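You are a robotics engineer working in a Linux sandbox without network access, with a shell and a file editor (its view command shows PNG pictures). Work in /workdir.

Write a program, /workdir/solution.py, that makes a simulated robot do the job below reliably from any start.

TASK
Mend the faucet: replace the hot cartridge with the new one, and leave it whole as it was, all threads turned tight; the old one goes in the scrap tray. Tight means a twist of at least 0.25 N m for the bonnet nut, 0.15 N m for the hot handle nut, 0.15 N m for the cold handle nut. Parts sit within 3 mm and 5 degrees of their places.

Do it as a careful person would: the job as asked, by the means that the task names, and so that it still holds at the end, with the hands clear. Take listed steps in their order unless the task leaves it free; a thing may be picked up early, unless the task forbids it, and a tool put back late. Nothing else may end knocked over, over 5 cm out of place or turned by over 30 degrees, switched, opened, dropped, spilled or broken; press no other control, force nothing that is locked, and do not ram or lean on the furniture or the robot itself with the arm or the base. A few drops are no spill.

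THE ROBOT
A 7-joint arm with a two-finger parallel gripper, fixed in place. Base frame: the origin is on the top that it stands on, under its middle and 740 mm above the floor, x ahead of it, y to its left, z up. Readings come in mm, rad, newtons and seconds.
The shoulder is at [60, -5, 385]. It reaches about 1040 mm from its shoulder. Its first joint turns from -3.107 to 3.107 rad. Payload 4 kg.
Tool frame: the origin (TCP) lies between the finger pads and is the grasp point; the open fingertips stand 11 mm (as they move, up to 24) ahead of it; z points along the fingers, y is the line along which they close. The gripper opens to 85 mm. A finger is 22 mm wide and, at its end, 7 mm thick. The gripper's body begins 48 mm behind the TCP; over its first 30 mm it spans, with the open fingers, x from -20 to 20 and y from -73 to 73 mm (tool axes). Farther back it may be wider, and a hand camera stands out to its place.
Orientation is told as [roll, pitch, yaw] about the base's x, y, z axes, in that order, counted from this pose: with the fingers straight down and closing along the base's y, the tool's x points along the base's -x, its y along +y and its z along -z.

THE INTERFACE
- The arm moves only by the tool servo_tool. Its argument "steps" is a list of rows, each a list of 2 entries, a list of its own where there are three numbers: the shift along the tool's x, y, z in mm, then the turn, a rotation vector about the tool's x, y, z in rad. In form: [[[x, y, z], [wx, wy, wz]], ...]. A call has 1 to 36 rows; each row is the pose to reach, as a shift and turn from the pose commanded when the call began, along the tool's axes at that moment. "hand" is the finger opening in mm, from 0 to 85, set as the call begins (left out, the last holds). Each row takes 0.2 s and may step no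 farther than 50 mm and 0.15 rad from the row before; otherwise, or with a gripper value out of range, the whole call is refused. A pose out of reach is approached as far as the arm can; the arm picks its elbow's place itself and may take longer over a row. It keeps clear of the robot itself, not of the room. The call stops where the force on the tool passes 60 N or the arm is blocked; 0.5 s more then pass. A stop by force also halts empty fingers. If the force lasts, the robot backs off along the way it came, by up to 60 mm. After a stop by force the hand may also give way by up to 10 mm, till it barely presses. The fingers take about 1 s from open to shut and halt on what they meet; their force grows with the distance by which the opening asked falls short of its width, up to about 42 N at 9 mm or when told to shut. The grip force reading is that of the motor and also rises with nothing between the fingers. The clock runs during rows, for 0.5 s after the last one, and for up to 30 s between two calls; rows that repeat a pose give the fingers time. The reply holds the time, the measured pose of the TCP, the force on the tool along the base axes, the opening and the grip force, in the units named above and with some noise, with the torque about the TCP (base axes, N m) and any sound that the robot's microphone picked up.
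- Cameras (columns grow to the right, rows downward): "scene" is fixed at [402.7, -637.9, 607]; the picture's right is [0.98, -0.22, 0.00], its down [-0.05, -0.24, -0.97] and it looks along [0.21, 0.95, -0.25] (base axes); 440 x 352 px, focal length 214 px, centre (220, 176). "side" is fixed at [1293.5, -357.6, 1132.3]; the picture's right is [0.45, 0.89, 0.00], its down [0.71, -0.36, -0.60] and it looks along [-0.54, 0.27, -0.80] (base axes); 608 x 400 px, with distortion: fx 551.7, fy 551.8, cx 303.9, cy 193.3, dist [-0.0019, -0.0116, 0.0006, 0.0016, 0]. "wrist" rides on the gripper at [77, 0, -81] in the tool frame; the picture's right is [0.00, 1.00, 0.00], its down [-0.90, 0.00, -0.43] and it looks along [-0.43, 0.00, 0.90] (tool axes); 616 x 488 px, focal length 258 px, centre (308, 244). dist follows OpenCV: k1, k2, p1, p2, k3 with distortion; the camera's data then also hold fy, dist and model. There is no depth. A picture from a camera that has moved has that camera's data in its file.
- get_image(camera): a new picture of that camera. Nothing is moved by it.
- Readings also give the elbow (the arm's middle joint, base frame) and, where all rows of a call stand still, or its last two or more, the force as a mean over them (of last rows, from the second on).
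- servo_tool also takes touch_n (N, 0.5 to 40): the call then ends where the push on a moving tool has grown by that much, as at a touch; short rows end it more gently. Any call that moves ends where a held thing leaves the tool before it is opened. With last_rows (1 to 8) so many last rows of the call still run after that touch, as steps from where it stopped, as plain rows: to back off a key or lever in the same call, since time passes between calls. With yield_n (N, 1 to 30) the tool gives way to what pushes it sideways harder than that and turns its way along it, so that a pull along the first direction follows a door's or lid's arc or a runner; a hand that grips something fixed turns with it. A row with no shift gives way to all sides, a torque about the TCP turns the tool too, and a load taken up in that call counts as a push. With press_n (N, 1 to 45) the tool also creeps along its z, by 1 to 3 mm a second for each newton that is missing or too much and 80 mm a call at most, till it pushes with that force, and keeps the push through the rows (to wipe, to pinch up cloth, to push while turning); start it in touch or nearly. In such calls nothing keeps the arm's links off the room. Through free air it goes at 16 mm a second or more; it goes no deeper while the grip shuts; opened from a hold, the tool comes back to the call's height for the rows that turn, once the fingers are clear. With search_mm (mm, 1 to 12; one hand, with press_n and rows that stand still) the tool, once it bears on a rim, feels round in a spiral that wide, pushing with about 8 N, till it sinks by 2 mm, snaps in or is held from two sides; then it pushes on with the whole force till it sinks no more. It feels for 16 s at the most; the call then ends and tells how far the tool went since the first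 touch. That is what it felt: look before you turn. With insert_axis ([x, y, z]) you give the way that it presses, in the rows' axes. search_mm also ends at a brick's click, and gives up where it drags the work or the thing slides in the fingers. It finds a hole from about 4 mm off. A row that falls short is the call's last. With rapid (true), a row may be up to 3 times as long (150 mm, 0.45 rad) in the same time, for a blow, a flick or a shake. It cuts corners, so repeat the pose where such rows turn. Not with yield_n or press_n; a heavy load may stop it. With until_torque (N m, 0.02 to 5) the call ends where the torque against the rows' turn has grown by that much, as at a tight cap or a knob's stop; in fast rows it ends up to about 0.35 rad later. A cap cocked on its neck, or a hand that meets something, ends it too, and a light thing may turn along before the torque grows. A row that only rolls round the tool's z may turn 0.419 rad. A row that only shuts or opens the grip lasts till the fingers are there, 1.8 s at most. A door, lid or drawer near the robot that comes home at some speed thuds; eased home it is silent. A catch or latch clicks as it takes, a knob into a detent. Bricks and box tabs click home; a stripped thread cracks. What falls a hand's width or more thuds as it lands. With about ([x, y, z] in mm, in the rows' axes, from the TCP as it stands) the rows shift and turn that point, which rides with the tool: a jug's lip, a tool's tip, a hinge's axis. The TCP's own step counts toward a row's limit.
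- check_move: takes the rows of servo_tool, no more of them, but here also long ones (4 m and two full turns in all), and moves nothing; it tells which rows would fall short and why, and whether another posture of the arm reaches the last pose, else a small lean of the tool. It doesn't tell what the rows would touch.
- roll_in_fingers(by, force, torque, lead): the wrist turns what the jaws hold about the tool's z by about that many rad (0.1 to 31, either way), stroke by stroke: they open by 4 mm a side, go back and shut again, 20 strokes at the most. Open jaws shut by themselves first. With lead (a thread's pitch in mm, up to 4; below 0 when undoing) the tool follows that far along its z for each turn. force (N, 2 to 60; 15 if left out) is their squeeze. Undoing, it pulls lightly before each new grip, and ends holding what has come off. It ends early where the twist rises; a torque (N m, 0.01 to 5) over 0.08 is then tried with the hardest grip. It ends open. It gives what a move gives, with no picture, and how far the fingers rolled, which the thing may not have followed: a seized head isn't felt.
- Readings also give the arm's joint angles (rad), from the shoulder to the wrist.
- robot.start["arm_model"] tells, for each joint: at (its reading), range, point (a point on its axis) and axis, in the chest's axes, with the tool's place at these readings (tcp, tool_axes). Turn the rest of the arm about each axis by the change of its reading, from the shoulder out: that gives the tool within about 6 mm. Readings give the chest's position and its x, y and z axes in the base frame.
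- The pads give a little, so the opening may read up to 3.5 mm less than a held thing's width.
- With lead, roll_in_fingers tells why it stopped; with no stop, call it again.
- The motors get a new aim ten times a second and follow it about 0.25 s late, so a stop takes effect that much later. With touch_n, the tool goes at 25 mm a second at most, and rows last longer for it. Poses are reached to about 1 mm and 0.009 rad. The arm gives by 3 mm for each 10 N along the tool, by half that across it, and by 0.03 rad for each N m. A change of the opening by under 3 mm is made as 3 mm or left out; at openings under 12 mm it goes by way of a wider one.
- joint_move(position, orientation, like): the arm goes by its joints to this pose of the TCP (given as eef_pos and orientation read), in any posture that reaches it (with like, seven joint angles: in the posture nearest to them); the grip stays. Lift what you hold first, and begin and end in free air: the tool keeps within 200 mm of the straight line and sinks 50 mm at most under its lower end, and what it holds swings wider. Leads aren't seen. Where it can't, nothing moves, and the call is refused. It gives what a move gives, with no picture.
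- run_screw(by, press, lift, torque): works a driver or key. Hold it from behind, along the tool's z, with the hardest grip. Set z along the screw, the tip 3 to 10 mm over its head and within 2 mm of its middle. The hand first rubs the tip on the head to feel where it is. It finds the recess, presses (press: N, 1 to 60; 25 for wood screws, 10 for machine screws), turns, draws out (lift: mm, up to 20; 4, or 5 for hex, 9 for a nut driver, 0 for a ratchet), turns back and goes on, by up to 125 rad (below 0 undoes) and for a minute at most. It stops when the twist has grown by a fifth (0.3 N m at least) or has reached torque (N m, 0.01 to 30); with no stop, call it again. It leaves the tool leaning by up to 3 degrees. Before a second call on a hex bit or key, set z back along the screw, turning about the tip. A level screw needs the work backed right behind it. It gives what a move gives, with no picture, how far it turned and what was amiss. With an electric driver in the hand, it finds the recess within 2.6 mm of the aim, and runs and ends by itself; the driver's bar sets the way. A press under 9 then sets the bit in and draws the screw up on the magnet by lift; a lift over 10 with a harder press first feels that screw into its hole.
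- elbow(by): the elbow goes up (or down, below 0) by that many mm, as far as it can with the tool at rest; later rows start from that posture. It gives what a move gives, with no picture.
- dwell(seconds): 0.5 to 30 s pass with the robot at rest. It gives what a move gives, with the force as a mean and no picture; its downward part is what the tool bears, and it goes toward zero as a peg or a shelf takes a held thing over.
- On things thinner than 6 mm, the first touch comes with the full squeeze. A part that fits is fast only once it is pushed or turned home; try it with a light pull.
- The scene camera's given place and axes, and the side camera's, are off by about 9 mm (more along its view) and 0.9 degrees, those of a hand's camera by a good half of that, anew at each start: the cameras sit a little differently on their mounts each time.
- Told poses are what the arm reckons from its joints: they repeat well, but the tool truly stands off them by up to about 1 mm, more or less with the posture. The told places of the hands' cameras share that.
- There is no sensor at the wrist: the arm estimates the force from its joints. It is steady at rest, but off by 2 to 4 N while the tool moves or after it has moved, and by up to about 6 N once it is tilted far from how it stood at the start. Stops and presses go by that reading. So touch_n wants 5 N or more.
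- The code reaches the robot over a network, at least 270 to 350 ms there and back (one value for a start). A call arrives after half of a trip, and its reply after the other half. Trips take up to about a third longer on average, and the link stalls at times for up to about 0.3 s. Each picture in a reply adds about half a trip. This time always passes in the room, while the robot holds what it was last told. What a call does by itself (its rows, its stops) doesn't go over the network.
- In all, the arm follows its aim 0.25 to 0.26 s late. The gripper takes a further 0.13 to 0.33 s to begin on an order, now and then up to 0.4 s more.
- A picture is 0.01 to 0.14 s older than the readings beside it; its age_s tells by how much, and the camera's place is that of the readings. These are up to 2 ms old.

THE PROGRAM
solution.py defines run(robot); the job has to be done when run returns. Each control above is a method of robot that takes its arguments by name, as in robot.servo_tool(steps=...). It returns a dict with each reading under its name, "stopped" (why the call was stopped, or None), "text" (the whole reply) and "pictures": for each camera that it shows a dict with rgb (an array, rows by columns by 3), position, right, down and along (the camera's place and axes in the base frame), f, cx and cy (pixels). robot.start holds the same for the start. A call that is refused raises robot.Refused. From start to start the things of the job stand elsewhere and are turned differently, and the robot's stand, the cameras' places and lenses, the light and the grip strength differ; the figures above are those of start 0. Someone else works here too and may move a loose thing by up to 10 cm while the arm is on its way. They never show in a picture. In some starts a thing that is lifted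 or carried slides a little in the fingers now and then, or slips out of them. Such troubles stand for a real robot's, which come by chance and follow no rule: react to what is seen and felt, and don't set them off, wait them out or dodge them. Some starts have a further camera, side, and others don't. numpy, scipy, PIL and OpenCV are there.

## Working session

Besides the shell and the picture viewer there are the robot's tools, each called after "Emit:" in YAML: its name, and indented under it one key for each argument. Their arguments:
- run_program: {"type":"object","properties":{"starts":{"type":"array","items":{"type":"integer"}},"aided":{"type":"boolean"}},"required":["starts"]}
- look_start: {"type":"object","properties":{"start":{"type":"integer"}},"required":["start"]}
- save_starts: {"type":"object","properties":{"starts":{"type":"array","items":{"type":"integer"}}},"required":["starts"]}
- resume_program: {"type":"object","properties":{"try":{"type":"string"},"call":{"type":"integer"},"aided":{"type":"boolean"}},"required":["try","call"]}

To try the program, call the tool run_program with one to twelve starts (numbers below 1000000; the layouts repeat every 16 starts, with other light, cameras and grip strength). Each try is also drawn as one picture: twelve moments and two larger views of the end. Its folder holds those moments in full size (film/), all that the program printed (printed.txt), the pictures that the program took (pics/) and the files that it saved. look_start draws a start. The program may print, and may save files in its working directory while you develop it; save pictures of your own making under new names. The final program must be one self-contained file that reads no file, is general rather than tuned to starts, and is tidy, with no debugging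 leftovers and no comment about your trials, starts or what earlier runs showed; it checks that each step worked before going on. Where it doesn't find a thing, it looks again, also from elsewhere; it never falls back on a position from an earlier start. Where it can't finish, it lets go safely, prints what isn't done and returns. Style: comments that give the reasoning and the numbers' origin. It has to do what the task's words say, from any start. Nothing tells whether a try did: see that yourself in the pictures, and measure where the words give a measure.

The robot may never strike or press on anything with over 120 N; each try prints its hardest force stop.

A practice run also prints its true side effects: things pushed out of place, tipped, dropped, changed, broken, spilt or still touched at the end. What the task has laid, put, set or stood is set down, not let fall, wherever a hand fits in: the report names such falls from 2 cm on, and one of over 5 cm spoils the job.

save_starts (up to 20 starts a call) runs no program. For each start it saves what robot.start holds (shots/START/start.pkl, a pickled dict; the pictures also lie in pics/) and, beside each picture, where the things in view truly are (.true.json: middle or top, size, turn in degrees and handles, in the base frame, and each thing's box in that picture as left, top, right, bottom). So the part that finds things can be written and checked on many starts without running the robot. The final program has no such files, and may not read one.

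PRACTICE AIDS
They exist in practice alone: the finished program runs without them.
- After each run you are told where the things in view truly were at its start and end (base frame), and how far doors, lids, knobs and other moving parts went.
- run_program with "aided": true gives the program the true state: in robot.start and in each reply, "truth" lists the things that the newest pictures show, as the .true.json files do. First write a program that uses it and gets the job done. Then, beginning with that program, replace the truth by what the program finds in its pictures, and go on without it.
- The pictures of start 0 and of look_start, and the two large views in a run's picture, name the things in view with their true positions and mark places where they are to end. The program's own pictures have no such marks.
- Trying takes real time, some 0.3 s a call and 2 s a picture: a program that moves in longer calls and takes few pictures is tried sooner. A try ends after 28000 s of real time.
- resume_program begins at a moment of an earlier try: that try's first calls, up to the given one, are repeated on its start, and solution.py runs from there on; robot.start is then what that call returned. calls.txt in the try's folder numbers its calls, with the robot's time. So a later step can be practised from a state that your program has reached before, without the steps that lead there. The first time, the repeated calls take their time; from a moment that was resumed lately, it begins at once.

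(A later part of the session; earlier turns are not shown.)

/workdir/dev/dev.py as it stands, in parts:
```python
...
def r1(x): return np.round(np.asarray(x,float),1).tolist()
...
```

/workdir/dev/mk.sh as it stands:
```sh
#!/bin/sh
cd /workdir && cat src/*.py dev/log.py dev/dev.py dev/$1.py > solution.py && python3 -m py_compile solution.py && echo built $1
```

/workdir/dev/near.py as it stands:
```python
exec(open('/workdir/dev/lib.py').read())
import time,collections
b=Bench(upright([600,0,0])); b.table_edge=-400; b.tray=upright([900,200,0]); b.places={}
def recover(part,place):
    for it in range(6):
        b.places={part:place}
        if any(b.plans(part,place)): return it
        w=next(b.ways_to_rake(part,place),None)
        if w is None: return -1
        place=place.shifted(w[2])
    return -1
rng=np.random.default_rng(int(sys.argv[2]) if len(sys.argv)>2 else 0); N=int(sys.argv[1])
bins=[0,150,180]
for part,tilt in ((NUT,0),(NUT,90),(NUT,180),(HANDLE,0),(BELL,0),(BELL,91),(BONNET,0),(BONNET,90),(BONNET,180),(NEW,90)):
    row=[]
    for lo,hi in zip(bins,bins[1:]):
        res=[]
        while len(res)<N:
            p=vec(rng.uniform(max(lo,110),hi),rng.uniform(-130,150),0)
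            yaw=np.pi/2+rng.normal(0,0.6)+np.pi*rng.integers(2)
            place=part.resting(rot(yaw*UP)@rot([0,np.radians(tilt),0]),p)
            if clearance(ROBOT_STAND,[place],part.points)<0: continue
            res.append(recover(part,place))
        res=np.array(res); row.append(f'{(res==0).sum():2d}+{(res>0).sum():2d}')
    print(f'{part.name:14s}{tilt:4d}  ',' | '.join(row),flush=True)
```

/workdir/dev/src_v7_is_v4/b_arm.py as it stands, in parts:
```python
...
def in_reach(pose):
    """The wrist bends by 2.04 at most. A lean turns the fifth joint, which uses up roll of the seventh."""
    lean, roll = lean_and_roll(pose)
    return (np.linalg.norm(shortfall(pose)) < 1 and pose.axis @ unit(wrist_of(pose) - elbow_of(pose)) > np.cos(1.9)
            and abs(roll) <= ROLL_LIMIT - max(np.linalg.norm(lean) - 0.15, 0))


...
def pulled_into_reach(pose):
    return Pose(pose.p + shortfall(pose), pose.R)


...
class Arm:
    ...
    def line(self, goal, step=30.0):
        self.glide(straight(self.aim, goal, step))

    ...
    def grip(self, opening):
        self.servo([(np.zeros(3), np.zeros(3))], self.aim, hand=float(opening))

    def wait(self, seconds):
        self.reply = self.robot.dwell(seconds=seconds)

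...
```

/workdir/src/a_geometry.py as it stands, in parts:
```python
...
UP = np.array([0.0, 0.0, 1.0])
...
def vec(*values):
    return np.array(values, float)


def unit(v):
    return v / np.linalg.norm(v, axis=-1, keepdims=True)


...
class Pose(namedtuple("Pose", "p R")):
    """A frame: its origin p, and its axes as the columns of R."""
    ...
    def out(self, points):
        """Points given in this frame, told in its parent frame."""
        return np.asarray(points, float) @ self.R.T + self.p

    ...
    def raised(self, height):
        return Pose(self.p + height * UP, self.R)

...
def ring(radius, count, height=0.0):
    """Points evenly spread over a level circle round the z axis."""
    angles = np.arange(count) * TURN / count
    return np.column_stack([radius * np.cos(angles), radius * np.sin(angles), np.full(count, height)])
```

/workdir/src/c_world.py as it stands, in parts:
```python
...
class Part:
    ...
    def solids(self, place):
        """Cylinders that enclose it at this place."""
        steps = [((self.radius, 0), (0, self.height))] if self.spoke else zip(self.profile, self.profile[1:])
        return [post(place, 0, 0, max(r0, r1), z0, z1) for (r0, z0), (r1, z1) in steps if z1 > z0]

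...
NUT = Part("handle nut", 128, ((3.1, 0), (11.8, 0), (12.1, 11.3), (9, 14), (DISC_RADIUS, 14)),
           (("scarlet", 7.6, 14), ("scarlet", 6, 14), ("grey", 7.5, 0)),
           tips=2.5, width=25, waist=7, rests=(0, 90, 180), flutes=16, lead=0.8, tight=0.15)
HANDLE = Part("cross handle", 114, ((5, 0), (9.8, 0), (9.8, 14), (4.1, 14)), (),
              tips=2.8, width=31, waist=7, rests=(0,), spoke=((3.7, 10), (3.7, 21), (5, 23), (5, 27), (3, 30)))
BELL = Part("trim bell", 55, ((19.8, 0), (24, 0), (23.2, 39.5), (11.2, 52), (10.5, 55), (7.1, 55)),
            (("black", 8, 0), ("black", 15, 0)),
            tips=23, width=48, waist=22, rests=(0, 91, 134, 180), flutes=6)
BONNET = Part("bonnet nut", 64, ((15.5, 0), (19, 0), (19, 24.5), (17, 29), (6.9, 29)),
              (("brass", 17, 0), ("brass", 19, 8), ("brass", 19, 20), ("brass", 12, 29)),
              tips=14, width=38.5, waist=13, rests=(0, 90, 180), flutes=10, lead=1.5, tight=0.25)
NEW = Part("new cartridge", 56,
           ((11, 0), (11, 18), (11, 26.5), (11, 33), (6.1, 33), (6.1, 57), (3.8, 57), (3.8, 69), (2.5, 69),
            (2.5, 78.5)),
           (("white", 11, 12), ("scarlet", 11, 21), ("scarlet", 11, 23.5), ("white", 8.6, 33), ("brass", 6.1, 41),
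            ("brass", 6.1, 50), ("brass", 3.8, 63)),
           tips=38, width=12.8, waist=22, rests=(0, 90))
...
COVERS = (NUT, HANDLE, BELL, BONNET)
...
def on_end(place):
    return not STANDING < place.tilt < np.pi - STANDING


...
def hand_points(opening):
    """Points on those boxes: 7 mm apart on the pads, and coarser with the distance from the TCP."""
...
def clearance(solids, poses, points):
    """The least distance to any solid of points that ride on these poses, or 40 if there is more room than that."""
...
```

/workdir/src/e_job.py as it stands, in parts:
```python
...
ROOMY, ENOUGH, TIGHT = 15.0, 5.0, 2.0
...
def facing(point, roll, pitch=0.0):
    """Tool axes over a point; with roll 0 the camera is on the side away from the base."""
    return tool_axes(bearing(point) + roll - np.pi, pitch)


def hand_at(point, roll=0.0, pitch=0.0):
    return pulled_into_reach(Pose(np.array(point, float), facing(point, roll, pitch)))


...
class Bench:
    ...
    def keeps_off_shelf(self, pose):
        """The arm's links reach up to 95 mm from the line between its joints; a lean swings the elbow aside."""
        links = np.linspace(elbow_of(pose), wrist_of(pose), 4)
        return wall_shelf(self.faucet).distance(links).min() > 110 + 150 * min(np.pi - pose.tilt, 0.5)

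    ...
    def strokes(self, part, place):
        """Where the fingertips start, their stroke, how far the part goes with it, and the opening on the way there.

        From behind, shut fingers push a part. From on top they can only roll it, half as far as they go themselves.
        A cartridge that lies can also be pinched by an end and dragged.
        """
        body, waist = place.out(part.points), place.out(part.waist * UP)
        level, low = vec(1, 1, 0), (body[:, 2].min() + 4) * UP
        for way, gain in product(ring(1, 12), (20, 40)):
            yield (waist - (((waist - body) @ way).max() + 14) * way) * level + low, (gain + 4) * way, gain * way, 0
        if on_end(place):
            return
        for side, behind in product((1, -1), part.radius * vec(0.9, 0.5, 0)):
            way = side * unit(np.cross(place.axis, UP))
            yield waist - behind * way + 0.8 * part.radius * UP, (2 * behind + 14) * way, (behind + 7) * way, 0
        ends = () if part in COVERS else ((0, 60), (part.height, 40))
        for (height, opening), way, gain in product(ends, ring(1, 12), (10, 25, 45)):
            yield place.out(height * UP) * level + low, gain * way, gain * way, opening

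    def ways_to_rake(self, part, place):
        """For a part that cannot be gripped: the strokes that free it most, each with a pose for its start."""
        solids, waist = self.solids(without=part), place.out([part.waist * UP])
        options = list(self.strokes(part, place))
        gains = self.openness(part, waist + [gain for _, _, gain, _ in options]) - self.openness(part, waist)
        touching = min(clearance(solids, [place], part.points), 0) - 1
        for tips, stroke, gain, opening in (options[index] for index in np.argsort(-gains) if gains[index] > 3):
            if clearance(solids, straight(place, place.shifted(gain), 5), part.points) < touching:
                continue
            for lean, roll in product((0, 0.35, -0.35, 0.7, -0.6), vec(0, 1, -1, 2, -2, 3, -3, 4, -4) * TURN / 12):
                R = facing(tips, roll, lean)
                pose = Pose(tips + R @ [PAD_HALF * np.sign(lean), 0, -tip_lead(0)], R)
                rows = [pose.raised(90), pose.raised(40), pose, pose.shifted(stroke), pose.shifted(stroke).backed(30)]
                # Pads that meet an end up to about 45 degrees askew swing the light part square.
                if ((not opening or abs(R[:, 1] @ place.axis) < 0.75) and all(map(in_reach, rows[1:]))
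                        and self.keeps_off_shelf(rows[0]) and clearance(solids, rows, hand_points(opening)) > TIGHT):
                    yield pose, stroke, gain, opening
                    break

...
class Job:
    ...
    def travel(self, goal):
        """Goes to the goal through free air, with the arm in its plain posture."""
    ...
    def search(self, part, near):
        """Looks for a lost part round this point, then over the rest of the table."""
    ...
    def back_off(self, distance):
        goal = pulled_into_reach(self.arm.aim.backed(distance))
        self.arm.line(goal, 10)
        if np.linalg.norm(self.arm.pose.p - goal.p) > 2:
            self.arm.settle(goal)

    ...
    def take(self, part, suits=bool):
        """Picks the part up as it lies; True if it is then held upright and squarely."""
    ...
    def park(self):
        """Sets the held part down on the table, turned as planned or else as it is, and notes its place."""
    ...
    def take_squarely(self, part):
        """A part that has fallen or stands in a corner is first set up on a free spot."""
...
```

View /workdir/runs/056_start5006/film.png

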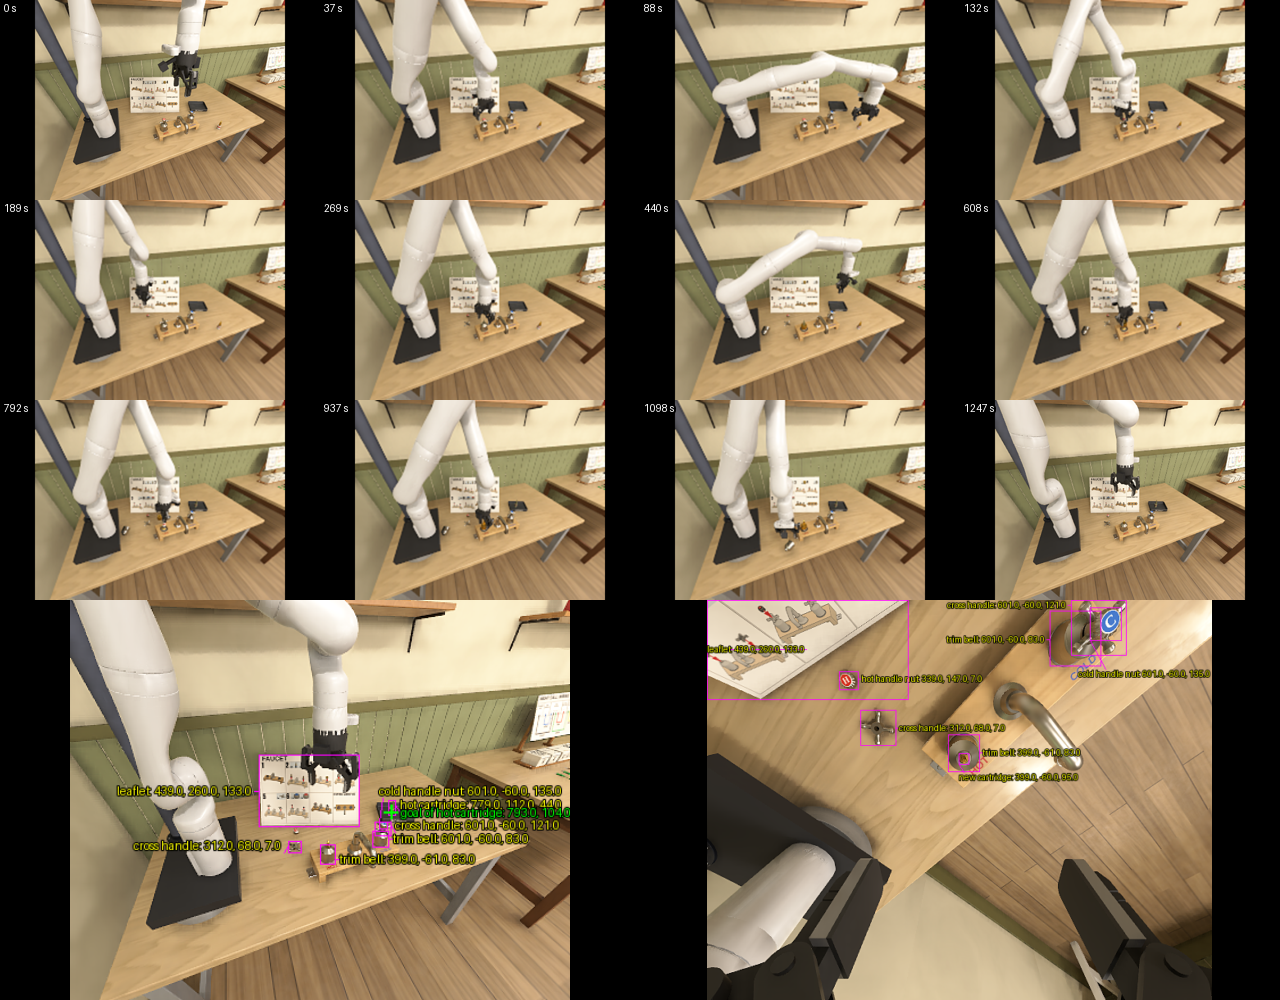

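```bash
cd /workdir && cat > dev/t13.py <<'E'
class Near(Dev):
    rng=None
    def lay(self,part):
        b=self.bench; self.rng=self.rng or np.random.default_rng(int(b.faucet.p[0]+b.tray.p[1]+1000)//5)
        self.take(part)
        while True:
            spot=vec(self.rng.uniform(155,180)+10*(part in (BELL,NEW)),self.rng.uniform(-70,90),0)
            R=facing(spot,self.rng.uniform(-.7,.7),-0.58)
            pose=Pose(spot,R); pose=pose.raised(12-pose.out(np.vstack([self.grip.body,hand_points(30)]))[:,2].min())
            if in_reach(pose) and clearance(b.solids(),[pose],np.vstack([self.grip.body,hand_points(70)]))>6: break
        self.travel(pulled_into_reach(pose.raised(40))); self.arm.line(pose)
        self.arm.loaded=False; w=self.grip.opening; self.grip=None; self.arm.grip(w); self.back_off(70); self.arm.wait(2); self.arm.grip(20)
        n=self.arm.robot.n; self.search(part,vec(330,30,0))
        print('LIES',part.name,r1(b.places[part].out(part.middle)),r1(b.places[part].axis),'search calls',self.arm.robot.n-n)
    def stand(self,part):
        self.take_squarely(part); self.travel(hand_at(self.bench.faucet.out([0,100,200]))); self.park(); print('STOOD',part.name,self.arm.robot.n)
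    def steps(self): return super().steps()[:1]+[s for p in (NEW,NUT,HANDLE,BELL,BONNET) for s in (('lay',self.lay,p),('stand',self.stand,p))]
Job=Near
E
sh dev/mk.sh t13
```

```text
built t13
```

Emit:
run_program:
  starts: [5004,5008,5001]
  aided: true

```text
start 5004: the program ran to its end; ended at 581 s after 233 calls; force stops 0; side effects: none; picture: runs/057_start5004/film.png
truly, at the start (base frame, mm): new cartridge middle [807.0, 15.0, 40.0], turned -129.0 degrees; trim bell middle [449.0, 40.0, 83.0], turned 0.0 degrees; cross handle middle [449.0, 40.0, 121.0], turned 0.0 degrees; trim bell middle [651.0, 40.0, 83.0], turned 0.0 degrees; cross handle middle [651.0, 40.0, 121.0], turned 0.0 degrees; hot handle nut middle [449.0, 40.0, 135.0], turned 0.0 degrees; cold handle nut middle [651.0, 40.0, 135.0], turned 0.0 degrees; scrap tray inside top [872.0, 134.0, 4.0], turned -25.0 degrees
truly, at the end (base frame, mm): new cartridge middle [320.0, 128.0, 40.0], turned -66.0 degrees; trim bell middle [449.0, 40.0, 83.0], turned 0.0 degrees; cross handle middle [137.0, 14.0, 7.0], turned -75.0 degrees; trim bell middle [651.0, 40.0, 83.0], turned 0.0 degrees; cross handle middle [651.0, 40.0, 121.0], turned 0.0 degrees; hot handle nut middle [454.0, 158.0, 7.0], turned -65.0 degrees; cold handle nut middle [651.0, 40.0, 135.0], turned 0.0 degrees; hot cartridge middle [449.0, 40.0, 96.0], turned 0.0 degrees; scrap tray inside top [872.0, 134.0, 4.0], turned -25.0 degrees; leaflet middle [472.0, 316.0, 133.0], turned 5.0 degrees
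LIES new cartridge [201.2, -59.5, 11.0] [1.0, 0.2, 0.0] search calls 12
  74 park new cartridge 90 -> 0
STOOD new cartridge 106
LIES handle nut [146.2, -50.8, 7.0] [0.0, 0.0, 1.0] search calls 12
STOOD handle nut 200
LIES cross handle [136.3, 14.0, 7.0] [0.0, 0.0, 1.0] search calls 12
  231 make room cross handle [-312.0, -26.0, 7.0]
Stopped: the hand cannot get at the cross handle. Not done: stand, lay, stand, lay, stand.
calls 233 cpu 53

start 5008: the program ran to its end; ended at 782 s after 322 calls; force stops 0; side effects: none; picture: runs/057_start5008/film.png
truly, at the start (base frame, mm): new cartridge middle [747.0, 84.0, 40.0], turned 94.0 degrees; trim bell middle [449.0, 40.0, 83.0], turned 0.0 degrees; cross handle middle [449.0, 40.0, 121.0], turned 0.0 degrees; trim bell middle [651.0, 40.0, 83.0], turned 0.0 degrees; cross handle middle [651.0, 40.0, 121.0], turned 0.0 degrees; hot handle nut middle [449.0, 40.0, 135.0], turned 0.0 degrees; cold handle nut middle [651.0, 40.0, 135.0], turned 0.0 degrees; scrap tray inside top [894.0, 72.0, 4.0], turned 15.0 degrees; leaflet middle [370.0, 375.0, 133.0], turned 15.0 degrees
truly, at the end (base frame, mm): new cartridge middle [440.0, 216.0, 40.0], turned 152.0 degrees; trim bell middle [449.0, 40.0, 83.0], turned 0.0 degrees; cross handle middle [118.0, 120.0, 7.0], turned -28.0 degrees; trim bell middle [651.0, 40.0, 83.0], turned 0.0 degrees; cross handle middle [651.0, 40.0, 121.0], turned 0.0 degrees; hot handle nut middle [334.0, 156.0, 7.0], turned -53.0 degrees; cold handle nut middle [651.0, 40.0, 135.0], turned 0.0 degrees; hot cartridge middle [449.0, 40.0, 96.0], turned 0.0 degrees; scrap tray inside top [894.0, 72.0, 4.0], turned 15.0 degrees; leaflet middle [370.0, 375.0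, 133.0], turned 15.0 degrees
LIES new cartridge [146.2, -12.4, 39.2] [0.0, 0.0, 1.0] search calls 12
STOOD new cartridge 96
LIES handle nut [141.3, 60.8, 7.0] [0.0, 0.0, 1.0] search calls 12
While stand: it slipped out of the fingers.
  181 track handle nut off [1.0, 1.0, 0.0] t 0 vs 0 0.31 shown 1.00
While stand: it slipped out of the fingers.
STOOD handle nut 237
LIES cross handle [136.8, 77.3, 7.0] [0.0, 0.0, 1.0] search calls 12
  268 make room cross handle [-312.0, 38.0, 7.0]
  276 rake cross handle 0 want 40 gain 23 of 23
  282 make room cross handle [-323.0, 58.0, 7.0]
  291 rake cross handle 0 want 40 gain 23 of 23
While stand: the arm was stopped in free air: out of reach.
  314 examine cross handle off [0.0, 1.0, 0.0] t 0 vs 180 0.48 221
  320 make room cross handle [-331.0, 80.0, 7.0]
Stopped: the hand cannot get at the cross handle. Not done: stand, lay, stand, lay, stand.
calls 322 cpu 78

start 5001: the program ran to its end; ended at 681 s after 343 calls; force stops 0; side effects: none; picture: runs/057_start5001/film.png
truly, at the start (base frame, mm): new cartridge middle [398.0, 254.0, 40.0], turned 173.0 degrees; trim bell middle [395.0, 169.0, 83.0], turned 45.0 degrees; cross handle middle [395.0, 169.0, 121.0], turned 45.0 degrees; trim bell middle [538.0, 312.0, 83.0], turned 45.0 degrees; cross handle middle [538.0, 312.0, 121.0], turned 45.0 degrees; hot handle nut middle [395.0, 169.0, 135.0], turned 45.0 degrees; cold handle nut middle [538.0, 312.0, 135.0], turned 45.0 degrees; scrap tray inside top [714.0, 430.0, 4.0], turned 74.0 degrees; leaflet middle [277.0, 392.0, 133.0], turned 45.0 degrees
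truly, at the end (base frame, mm): new cartridge middle [274.0, 171.0, 40.0], turned -103.0 degrees; trim bell middle [395.0, 169.0, 83.0], turned 45.0 degrees; cross handle middle [128.0, -29.0, 7.0], turned 23.0 degrees; trim bell middle [538.0, 312.0, 83.0], turned 45.0 degrees; cross handle middle [538.0, 312.0, 121.0], turned 45.0 degrees; hot handle nut middle [316.0, 64.0, 7.0], turned -67.0 degrees; cold handle nut middle [538.0, 312.0, 135.0], turned 45.0 degrees; scrap tray inside top [714.0, 430.0, 4.0], turned 74.0 degrees
  37 track new cartridge off [0.0, -1.0, 1.0] t 0 vs 0 0.32 shown 0.57
LIES new cartridge [198.2, 36.7, 11.0] [1.0, -0.3, 0.0] search calls 24
  102 park new cartridge 90 -> 0
STOOD new cartridge 150
LIES handle nut [143.2, -43.5, 7.0] [0.0, 0.0, 1.0] search calls 25
  237 track handle nut off [1.0, -0.0, 0.0] t 0 vs 0 0.33 shown 1.00
STOOD handle nut 289
LIES cross handle [128.1, -29.7, 7.0] [0.0, 0.0, 1.0] search calls 25
  341 make room cross handle [-329.0, 49.0, 7.0]
Stopped: the hand cannot get at the cross handle. Not done: stand, lay, stand, lay, stand.
calls 343 cpu 62
```

```bash
cd /workdir && python3 - <<'E'
p='src/e_job.py'; s=open(p).read()
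old=s[s.index("        if on_end(place):\n            return\n        for side, behind"):s.index("    def ways_to_rake")]
new='''        ends = [(part.middle + (part.radius - 5) * way, 26) for way in ring(1, 4) if part.spoke]
        if not on_end(place):
            for side, behind in product((1, -1), part.radius * vec(0.9, 0.5, 0)):
                way = side * unit(np.cross(place.axis, UP))
                yield waist - behind * way + 0.8 * part.radius * UP, (2 * behind + 14) * way, (behind + 7) * way, 0
            ends += [] if part in COVERS else [(np.zeros(3), 60), (part.height * UP, 40)]
        for (end, opening), way, gain in product(ends, ring(1, 12), (10, 25, 45)):
            yield place.out(end) * level + low, gain * way, gain * way, opening

'''
s=s.replace(old,new)
s=s.replace("A cartridge that lies can also be pinched by an end and dragged.","The end of a spoke, or of a cartridge that lies, can also be pinched and dragged.")
old='''                if ((not opening or abs(R[:, 1] @ place.axis) < 0.75) and all(map(in_reach, rows[1:]))
                        and self.keeps_off_shelf(rows[0]) and clearance(solids, rows, hand_points(opening)) > TIGHT):
'''
new='''                square = not opening or abs(R[:, 1] @ unit((tips - waist[0]) * [1, 1, 0])) < 0.75
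                if (square and all(map(in_reach, rows[1:])) and self.keeps_off_shelf(rows[0])
                        and clearance(solids, rows, hand_points(opening)) > TIGHT):
'''
assert old in s
s=s.replace(old,new)
open(p,'w').write(s)
E
python3 dev/near.py 12
sed -i 's/    def steps(self): return.*/    def steps(self): return super().steps()[:2]+[s for p in (HANDLE,BELL,BONNET) for s in (("lay",self.lay,p),("stand",self.stand,p))]/' dev/t13.py; sh dev/mk.sh t13
```

```text
handle nut       0    8+ 0 | 12+ 0
handle nut      90    7+ 2 | 12+ 0
handle nut     180   10+ 0 | 12+ 0
cross handle     0    6+ 5 | 12+ 0
trim bell        0    9+ 0 | 12+ 0
trim bell       91    7+ 1 | 11+ 1
bonnet nut       0    8+ 0 | 12+ 0
bonnet nut      90    5+ 3 | 12+ 0
bonnet nut     180    8+ 0 | 12+ 0
new cartridge   90    0+11 |  3+ 9
built t13
```

Emit:
run_program:
  starts: [5004,5007,5001]
  aided: true

```text
start 5004: the program ran to its end; ended at 586 s after 247 calls; force stops 0; side effects: none; picture: runs/058_start5004/film.png
truly, at the start (base frame, mm): new cartridge middle [807.0, 15.0, 40.0], turned -129.0 degrees; trim bell middle [449.0, 40.0, 83.0], turned 0.0 degrees; cross handle middle [449.0, 40.0, 121.0], turned 0.0 degrees; trim bell middle [651.0, 40.0, 83.0], turned 0.0 degrees; cross handle middle [651.0, 40.0, 121.0], turned 0.0 degrees; hot handle nut middle [449.0, 40.0, 135.0], turned 0.0 degrees; cold handle nut middle [651.0, 40.0, 135.0], turned 0.0 degrees; scrap tray inside top [872.0, 134.0, 4.0], turned -25.0 degrees
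truly, at the end (base frame, mm): new cartridge middle [807.0, 15.0, 40.0], turned -129.0 degrees; trim bell middle [121.0, -75.0, 28.0], turned -29.0 degrees; cross handle middle [454.0, 158.0, 7.0], turned -97.0 degrees; trim bell middle [651.0, 40.0, 83.0], turned 0.0 degrees; cross handle middle [651.0, 40.0, 121.0], turned 0.0 degrees; bonnet nut middle [449.0, 40.0, 78.0], turned 0.0 degrees; hot handle nut middle [319.0, 112.0, 7.0], turned -20.0 degrees; cold handle nut middle [651.0, 40.0, 135.0], turned 0.0 degrees; hot cartridge middle [449.0, 40.0, 96.0], turned 0.0 degrees; scrap tray inside top [872.0, 134.0, 4.0], turned -25.0 degrees
  107 examine cross handle off [0.0, -0.0, -0.0] t 0 vs 180 0.43 222
LIES cross handle [155.7, -73.7, 7.0] [0.0, -0.0, -1.0] search calls 12
  113 make room cross handle [-293.0, -114.0, 7.0]
  122 rake cross handle 0 want 45 gain 37 of 37
STOOD cross handle 169
LIES trim bell [129.0, -53.2, 27.5] [0.0, 0.0, 1.0] search calls 12
  222 make room trim bell [-320.0, -93.0, 28.0]
  230 rake trim bell 0 want 20 gain 23 of 23
  244 make room trim bell [-328.0, -115.0, 26.0]
Stopped: the hand cannot get at the trim bell. Not done: stand, lay, stand.
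calls 247 cpu 95

start 5007: the program ran to its end; ended at 688 s after 288 calls; force stops 0; side effects: none; picture: runs/058_start5007/film.png
truly, at the start (base frame, mm): new cartridge middle [828.0, -96.0, 40.0], turned -131.0 degrees; trim bell middle [399.0, -10.0, 83.0], turned 0.0 degrees; cross handle middle [399.0, -10.0, 121.0], turned 0.0 degrees; trim bell middle [601.0, -10.0, 83.0], turned 0.0 degrees; cross handle middle [601.0, -10.0, 121.0], turned 0.0 degrees; hot handle nut middle [399.0, -10.0, 135.0], turned 0.0 degrees; cold handle nut middle [601.0, -10.0, 135.0], turned 0.0 degrees; scrap tray inside top [760.0, 91.0, 4.0], turned 172.0 degrees; leaflet middle [416.0, 238.0, 133.0], turned 8.0 degrees
truly, at the end (base frame, mm): new cartridge middle [828.0, -96.0, 40.0], turned -131.0 degrees; trim bell middle [478.0, 92.0, 28.0], turned 1.0 degrees; cross handle middle [687.0, 208.0, 7.0], turned 22.0 degrees; trim bell middle [601.0, -10.0, 83.0], turned 0.0 degrees; cross handle middle [601.0, -10.0, 121.0], turned 0.0 degrees; bonnet nut middle [122.0, -60.0, 15.0], turned 1.0 degrees; hot handle nut middle [540.0, 106.0, 7.0], turned 176.0 degrees; cold handle nut middle [601.0, -10.0, 135.0], turned 0.0 degrees; hot cartridge middle [399.0, -10.0, 96.0], turned 0.0 degrees; scrap tray inside top [760.0, 91.0, 4.0], turned 172.0 degrees
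LIES cross handle [150.7, -7.4, 7.0] [0.0, 0.0, 1.0] search calls 12
STOOD cross handle 147
LIES trim bell [156.4, -0.6, 27.5] [0.0, 0.0, 1.0] search calls 12
STOOD trim bell 218
LIES bonnet nut [122.0, -61.3, 14.5] [0.0, 0.0, 1.0] search calls 12
  286 make room bonnet nut [-277.0, -51.0, 14.0]
Stopped: the hand cannot get at the bonnet nut. Not done: stand.
calls 288 cpu 70

start 5001: the program ran to its end; ended at 646 s after 318 calls; force stops 0; side effects: none; picture: runs/058_start5001/film.png
truly, at the start (base frame, mm): new cartridge middle [398.0, 254.0, 40.0], turned 173.0 degrees; trim bell middle [395.0, 169.0, 83.0], turned 45.0 degrees; cross handle middle [395.0, 169.0, 121.0], turned 45.0 degrees; trim bell middle [538.0, 312.0, 83.0], turned 45.0 degrees; cross handle middle [538.0, 312.0, 121.0], turned 45.0 degrees; hot handle nut middle [395.0, 169.0, 135.0], turned 45.0 degrees; cold handle nut middle [538.0, 312.0, 135.0], turned 45.0 degrees; scrap tray inside top [714.0, 430.0, 4.0], turned 74.0 degrees; leaflet middle [277.0, 392.0, 133.0], turned 45.0 degrees
truly, at the end (base frame, mm): new cartridge middle [398.0, 254.0, 40.0], turned 173.0 degrees; trim bell middle [119.0, -64.0, 28.0], turned 60.0 degrees; cross handle middle [274.0, 169.0, 7.0], turned -4.0 degrees; trim bell middle [538.0, 312.0, 83.0], turned 45.0 degrees; cross handle middle [538.0, 312.0, 121.0], turned 45.0 degrees; bonnet nut middle [395.0, 169.0, 78.0], turned 45.0 degrees; hot handle nut middle [316.0, 64.0, 7.0], turned -27.0 degrees; cold handle nut middle [538.0, 312.0, 135.0], turned 45.0 degrees; hot cartridge middle [395.0, 169.0, 96.0], turned 45.0 degrees; scrap tray inside top [714.0, 430.0, 4.0], turned 74.0 degrees
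LIES cross handle [130.9, 48.6, 7.0] [0.0, 0.0, 1.0] search calls 24
  135 make room cross handle [-272.0, 102.0, 7.0]
  147 rake cross handle 0 want 45 gain 43 of 43
STOOD cross handle 218
LIES trim bell [126.6, -42.2, 27.5] [0.0, 0.0, 1.0] search calls 25
  288 make room trim bell [-339.0, 41.0, 28.0]
  299 rake trim bell 0 want 20 gain 23 of 23
  316 make room trim bell [-361.0, 31.0, 26.0]
Stopped: the hand cannot get at the trim bell. Not done: stand, lay, stand.
calls 318 cpu 93
```

```bash
cd /workdir && cat src/*.py > solution.py && python3 -m py_compile solution.py && awk 'length>120' solution.py | wc -l && cp solution.py dev/final_v5.py && grep -c -i -E "truth|pickle|Logged" solution.py; sed -n '/    def strokes/,/    # -- places to put things/p' solution.py; sed -n '/^TABLE = /,/^def wall_shelf/p' solution.py
```

```text
0
0
    def strokes(self, part, place):
        """Where the fingertips start, their stroke, how far the part goes with it, and the opening on the way there.

        From behind, shut fingers push a part. From on top they can only roll it, half as far as they go themselves.
        The end of a spoke, or of a cartridge that lies, can also be pinched and dragged.
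        """
        body, waist = place.out(part.points), place.out(part.waist * UP)
        level, low = vec(1, 1, 0), (body[:, 2].min() + 4) * UP
        for way, gain in product(ring(1, 12), (20, 40)):
            yield (waist - (((waist - body) @ way).max() + 14) * way) * level + low, (gain + 4) * way, gain * way, 0
        ends = [(part.middle + (part.radius - 5) * way, 26) for way in ring(1, 4) if part.spoke]
        if not on_end(place):
            for side, behind in product((1, -1), part.radius * vec(0.9, 0.5, 0)):
                way = side * unit(np.cross(place.axis, UP))
                yield waist - behind * way + 0.8 * part.radius * UP, (2 * behind + 14) * way, (behind + 7) * way, 0
            ends += [] if part in COVERS else [(np.zeros(3), 60), (part.height * UP, 40)]
        for (end, opening), way, gain in product(ends, ring(1, 12), (10, 25, 45)):
            yield place.out(end) * level + low, gain * way, gain * way, opening

    def ways_to_rake(self, part, place):
        """For a part that cannot be gripped: the strokes that free it most, each with a pose for its start."""
        solids, waist = self.solids(without=part), place.out([part.waist * UP])
        options = list(self.strokes(part, place))
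        gains = self.openness(part, waist + [gain for _, _, gain, _ in options]) - self.openness(part, waist)
        touching = min(clearance(solids, [place], part.points), 0) - 1
        for tips, stroke, gain, opening in (options[index] for index in np.argsort(-gains) if gains[index] > 3):
            if clearance(solids, straight(place, place.shifted(gain), 5), part.points) < touching:
                continue
            for lean, roll in product((0, 0.35, -0.35, 0.7, -0.6), vec(0, 1, -1, 2, -2, 3, -3, 4, -4) * TURN / 12):
                R = facing(tips, roll, lean)
                pose = Pose(tips + R @ [PAD_HALF * np.sign(lean), 0, -tip_lead(0)], R)
                rows = [pose.raised(90), pose.raised(40), pose, pose.shifted(stroke), pose.shifted(stroke).backed(30)]
                # Pads that meet an end up to about 45 degrees askew swing the light part square.
                square = not opening or abs(R[:, 1] @ unit((tips - waist[0]) * [1, 1, 0])) < 0.75
                if (square and all(map(in_reach, rows[1:])) and self.keeps_off_shelf(rows[0])
                        and clearance(solids, rows, hand_points(opening)) > TIGHT):
                    yield pose, stroke, gain, opening
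                    break

    # -- places to put things
TABLE = block(ORIGIN, (-2000, 2000), (-2000, 2000), (-40, 0))
ROBOT_STAND = [post(ORIGIN, 0, 0, 114, 0, 13),                         # its flange,
               post(ORIGIN, 0, 0, 86, 13, 66),                         # column,
               block(ORIGIN, (-105, 123), (-132, 217), (65, 102)),     # and plate,
               post(ORIGIN, 0, 0, 65, 102, 300)]                       # and the arm's first link
# The stand with 40 mm or more on the table's side: no place to park a part, as it could roll under the plate.
STAND_ZONE = block(ORIGIN, (-150, 165), (-150, 270), (0, 105))


def deck_board(faucet):
    return block(faucet, (-48, 250), (-50, 50), (34, 53))


def deck_solids(faucet):
    """The board and its two legs."""
    return [deck_board(faucet)] + [block(faucet, xs, (-50, 50), (0, 35)) for xs in ((-48, -24), (226, 250))]


def faucet_solids(faucet):
    """All of the faucet that stays in place."""
    middle = VALVE_SPACING / 2
    return [*deck_solids(faucet),
            block(faucet, (-78, -48), (-20, 20), (0, 6)),              # the tabs that bolt the deck down
            block(faucet, (250, 280), (-20, 20), (0, 6)),
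            block(faucet, (-10, 212), (-7, 7), (0, 35)),               # the pipe under the deck
            post(faucet, 0, 0, 26, 35, 55),                            # the hot valve's body
            post(faucet, 0, 0, 18, 55, 76),
            post(faucet, VALVE_SPACING, 0, 30, 35, DISC_HEIGHT),       # the cold valve
            post(faucet, middle, 0, 26, 35, 64),                       # the spout's foot, riser, run and outlet
            post(faucet, middle, 0, 14, 64, 150),
            Solid(faucet @ upright([middle, -50, 128]), vec(0, 47), 11, 34),
            post(faucet, middle, -97, 13, 94, 150)]


def wall_shelf(faucet):
```

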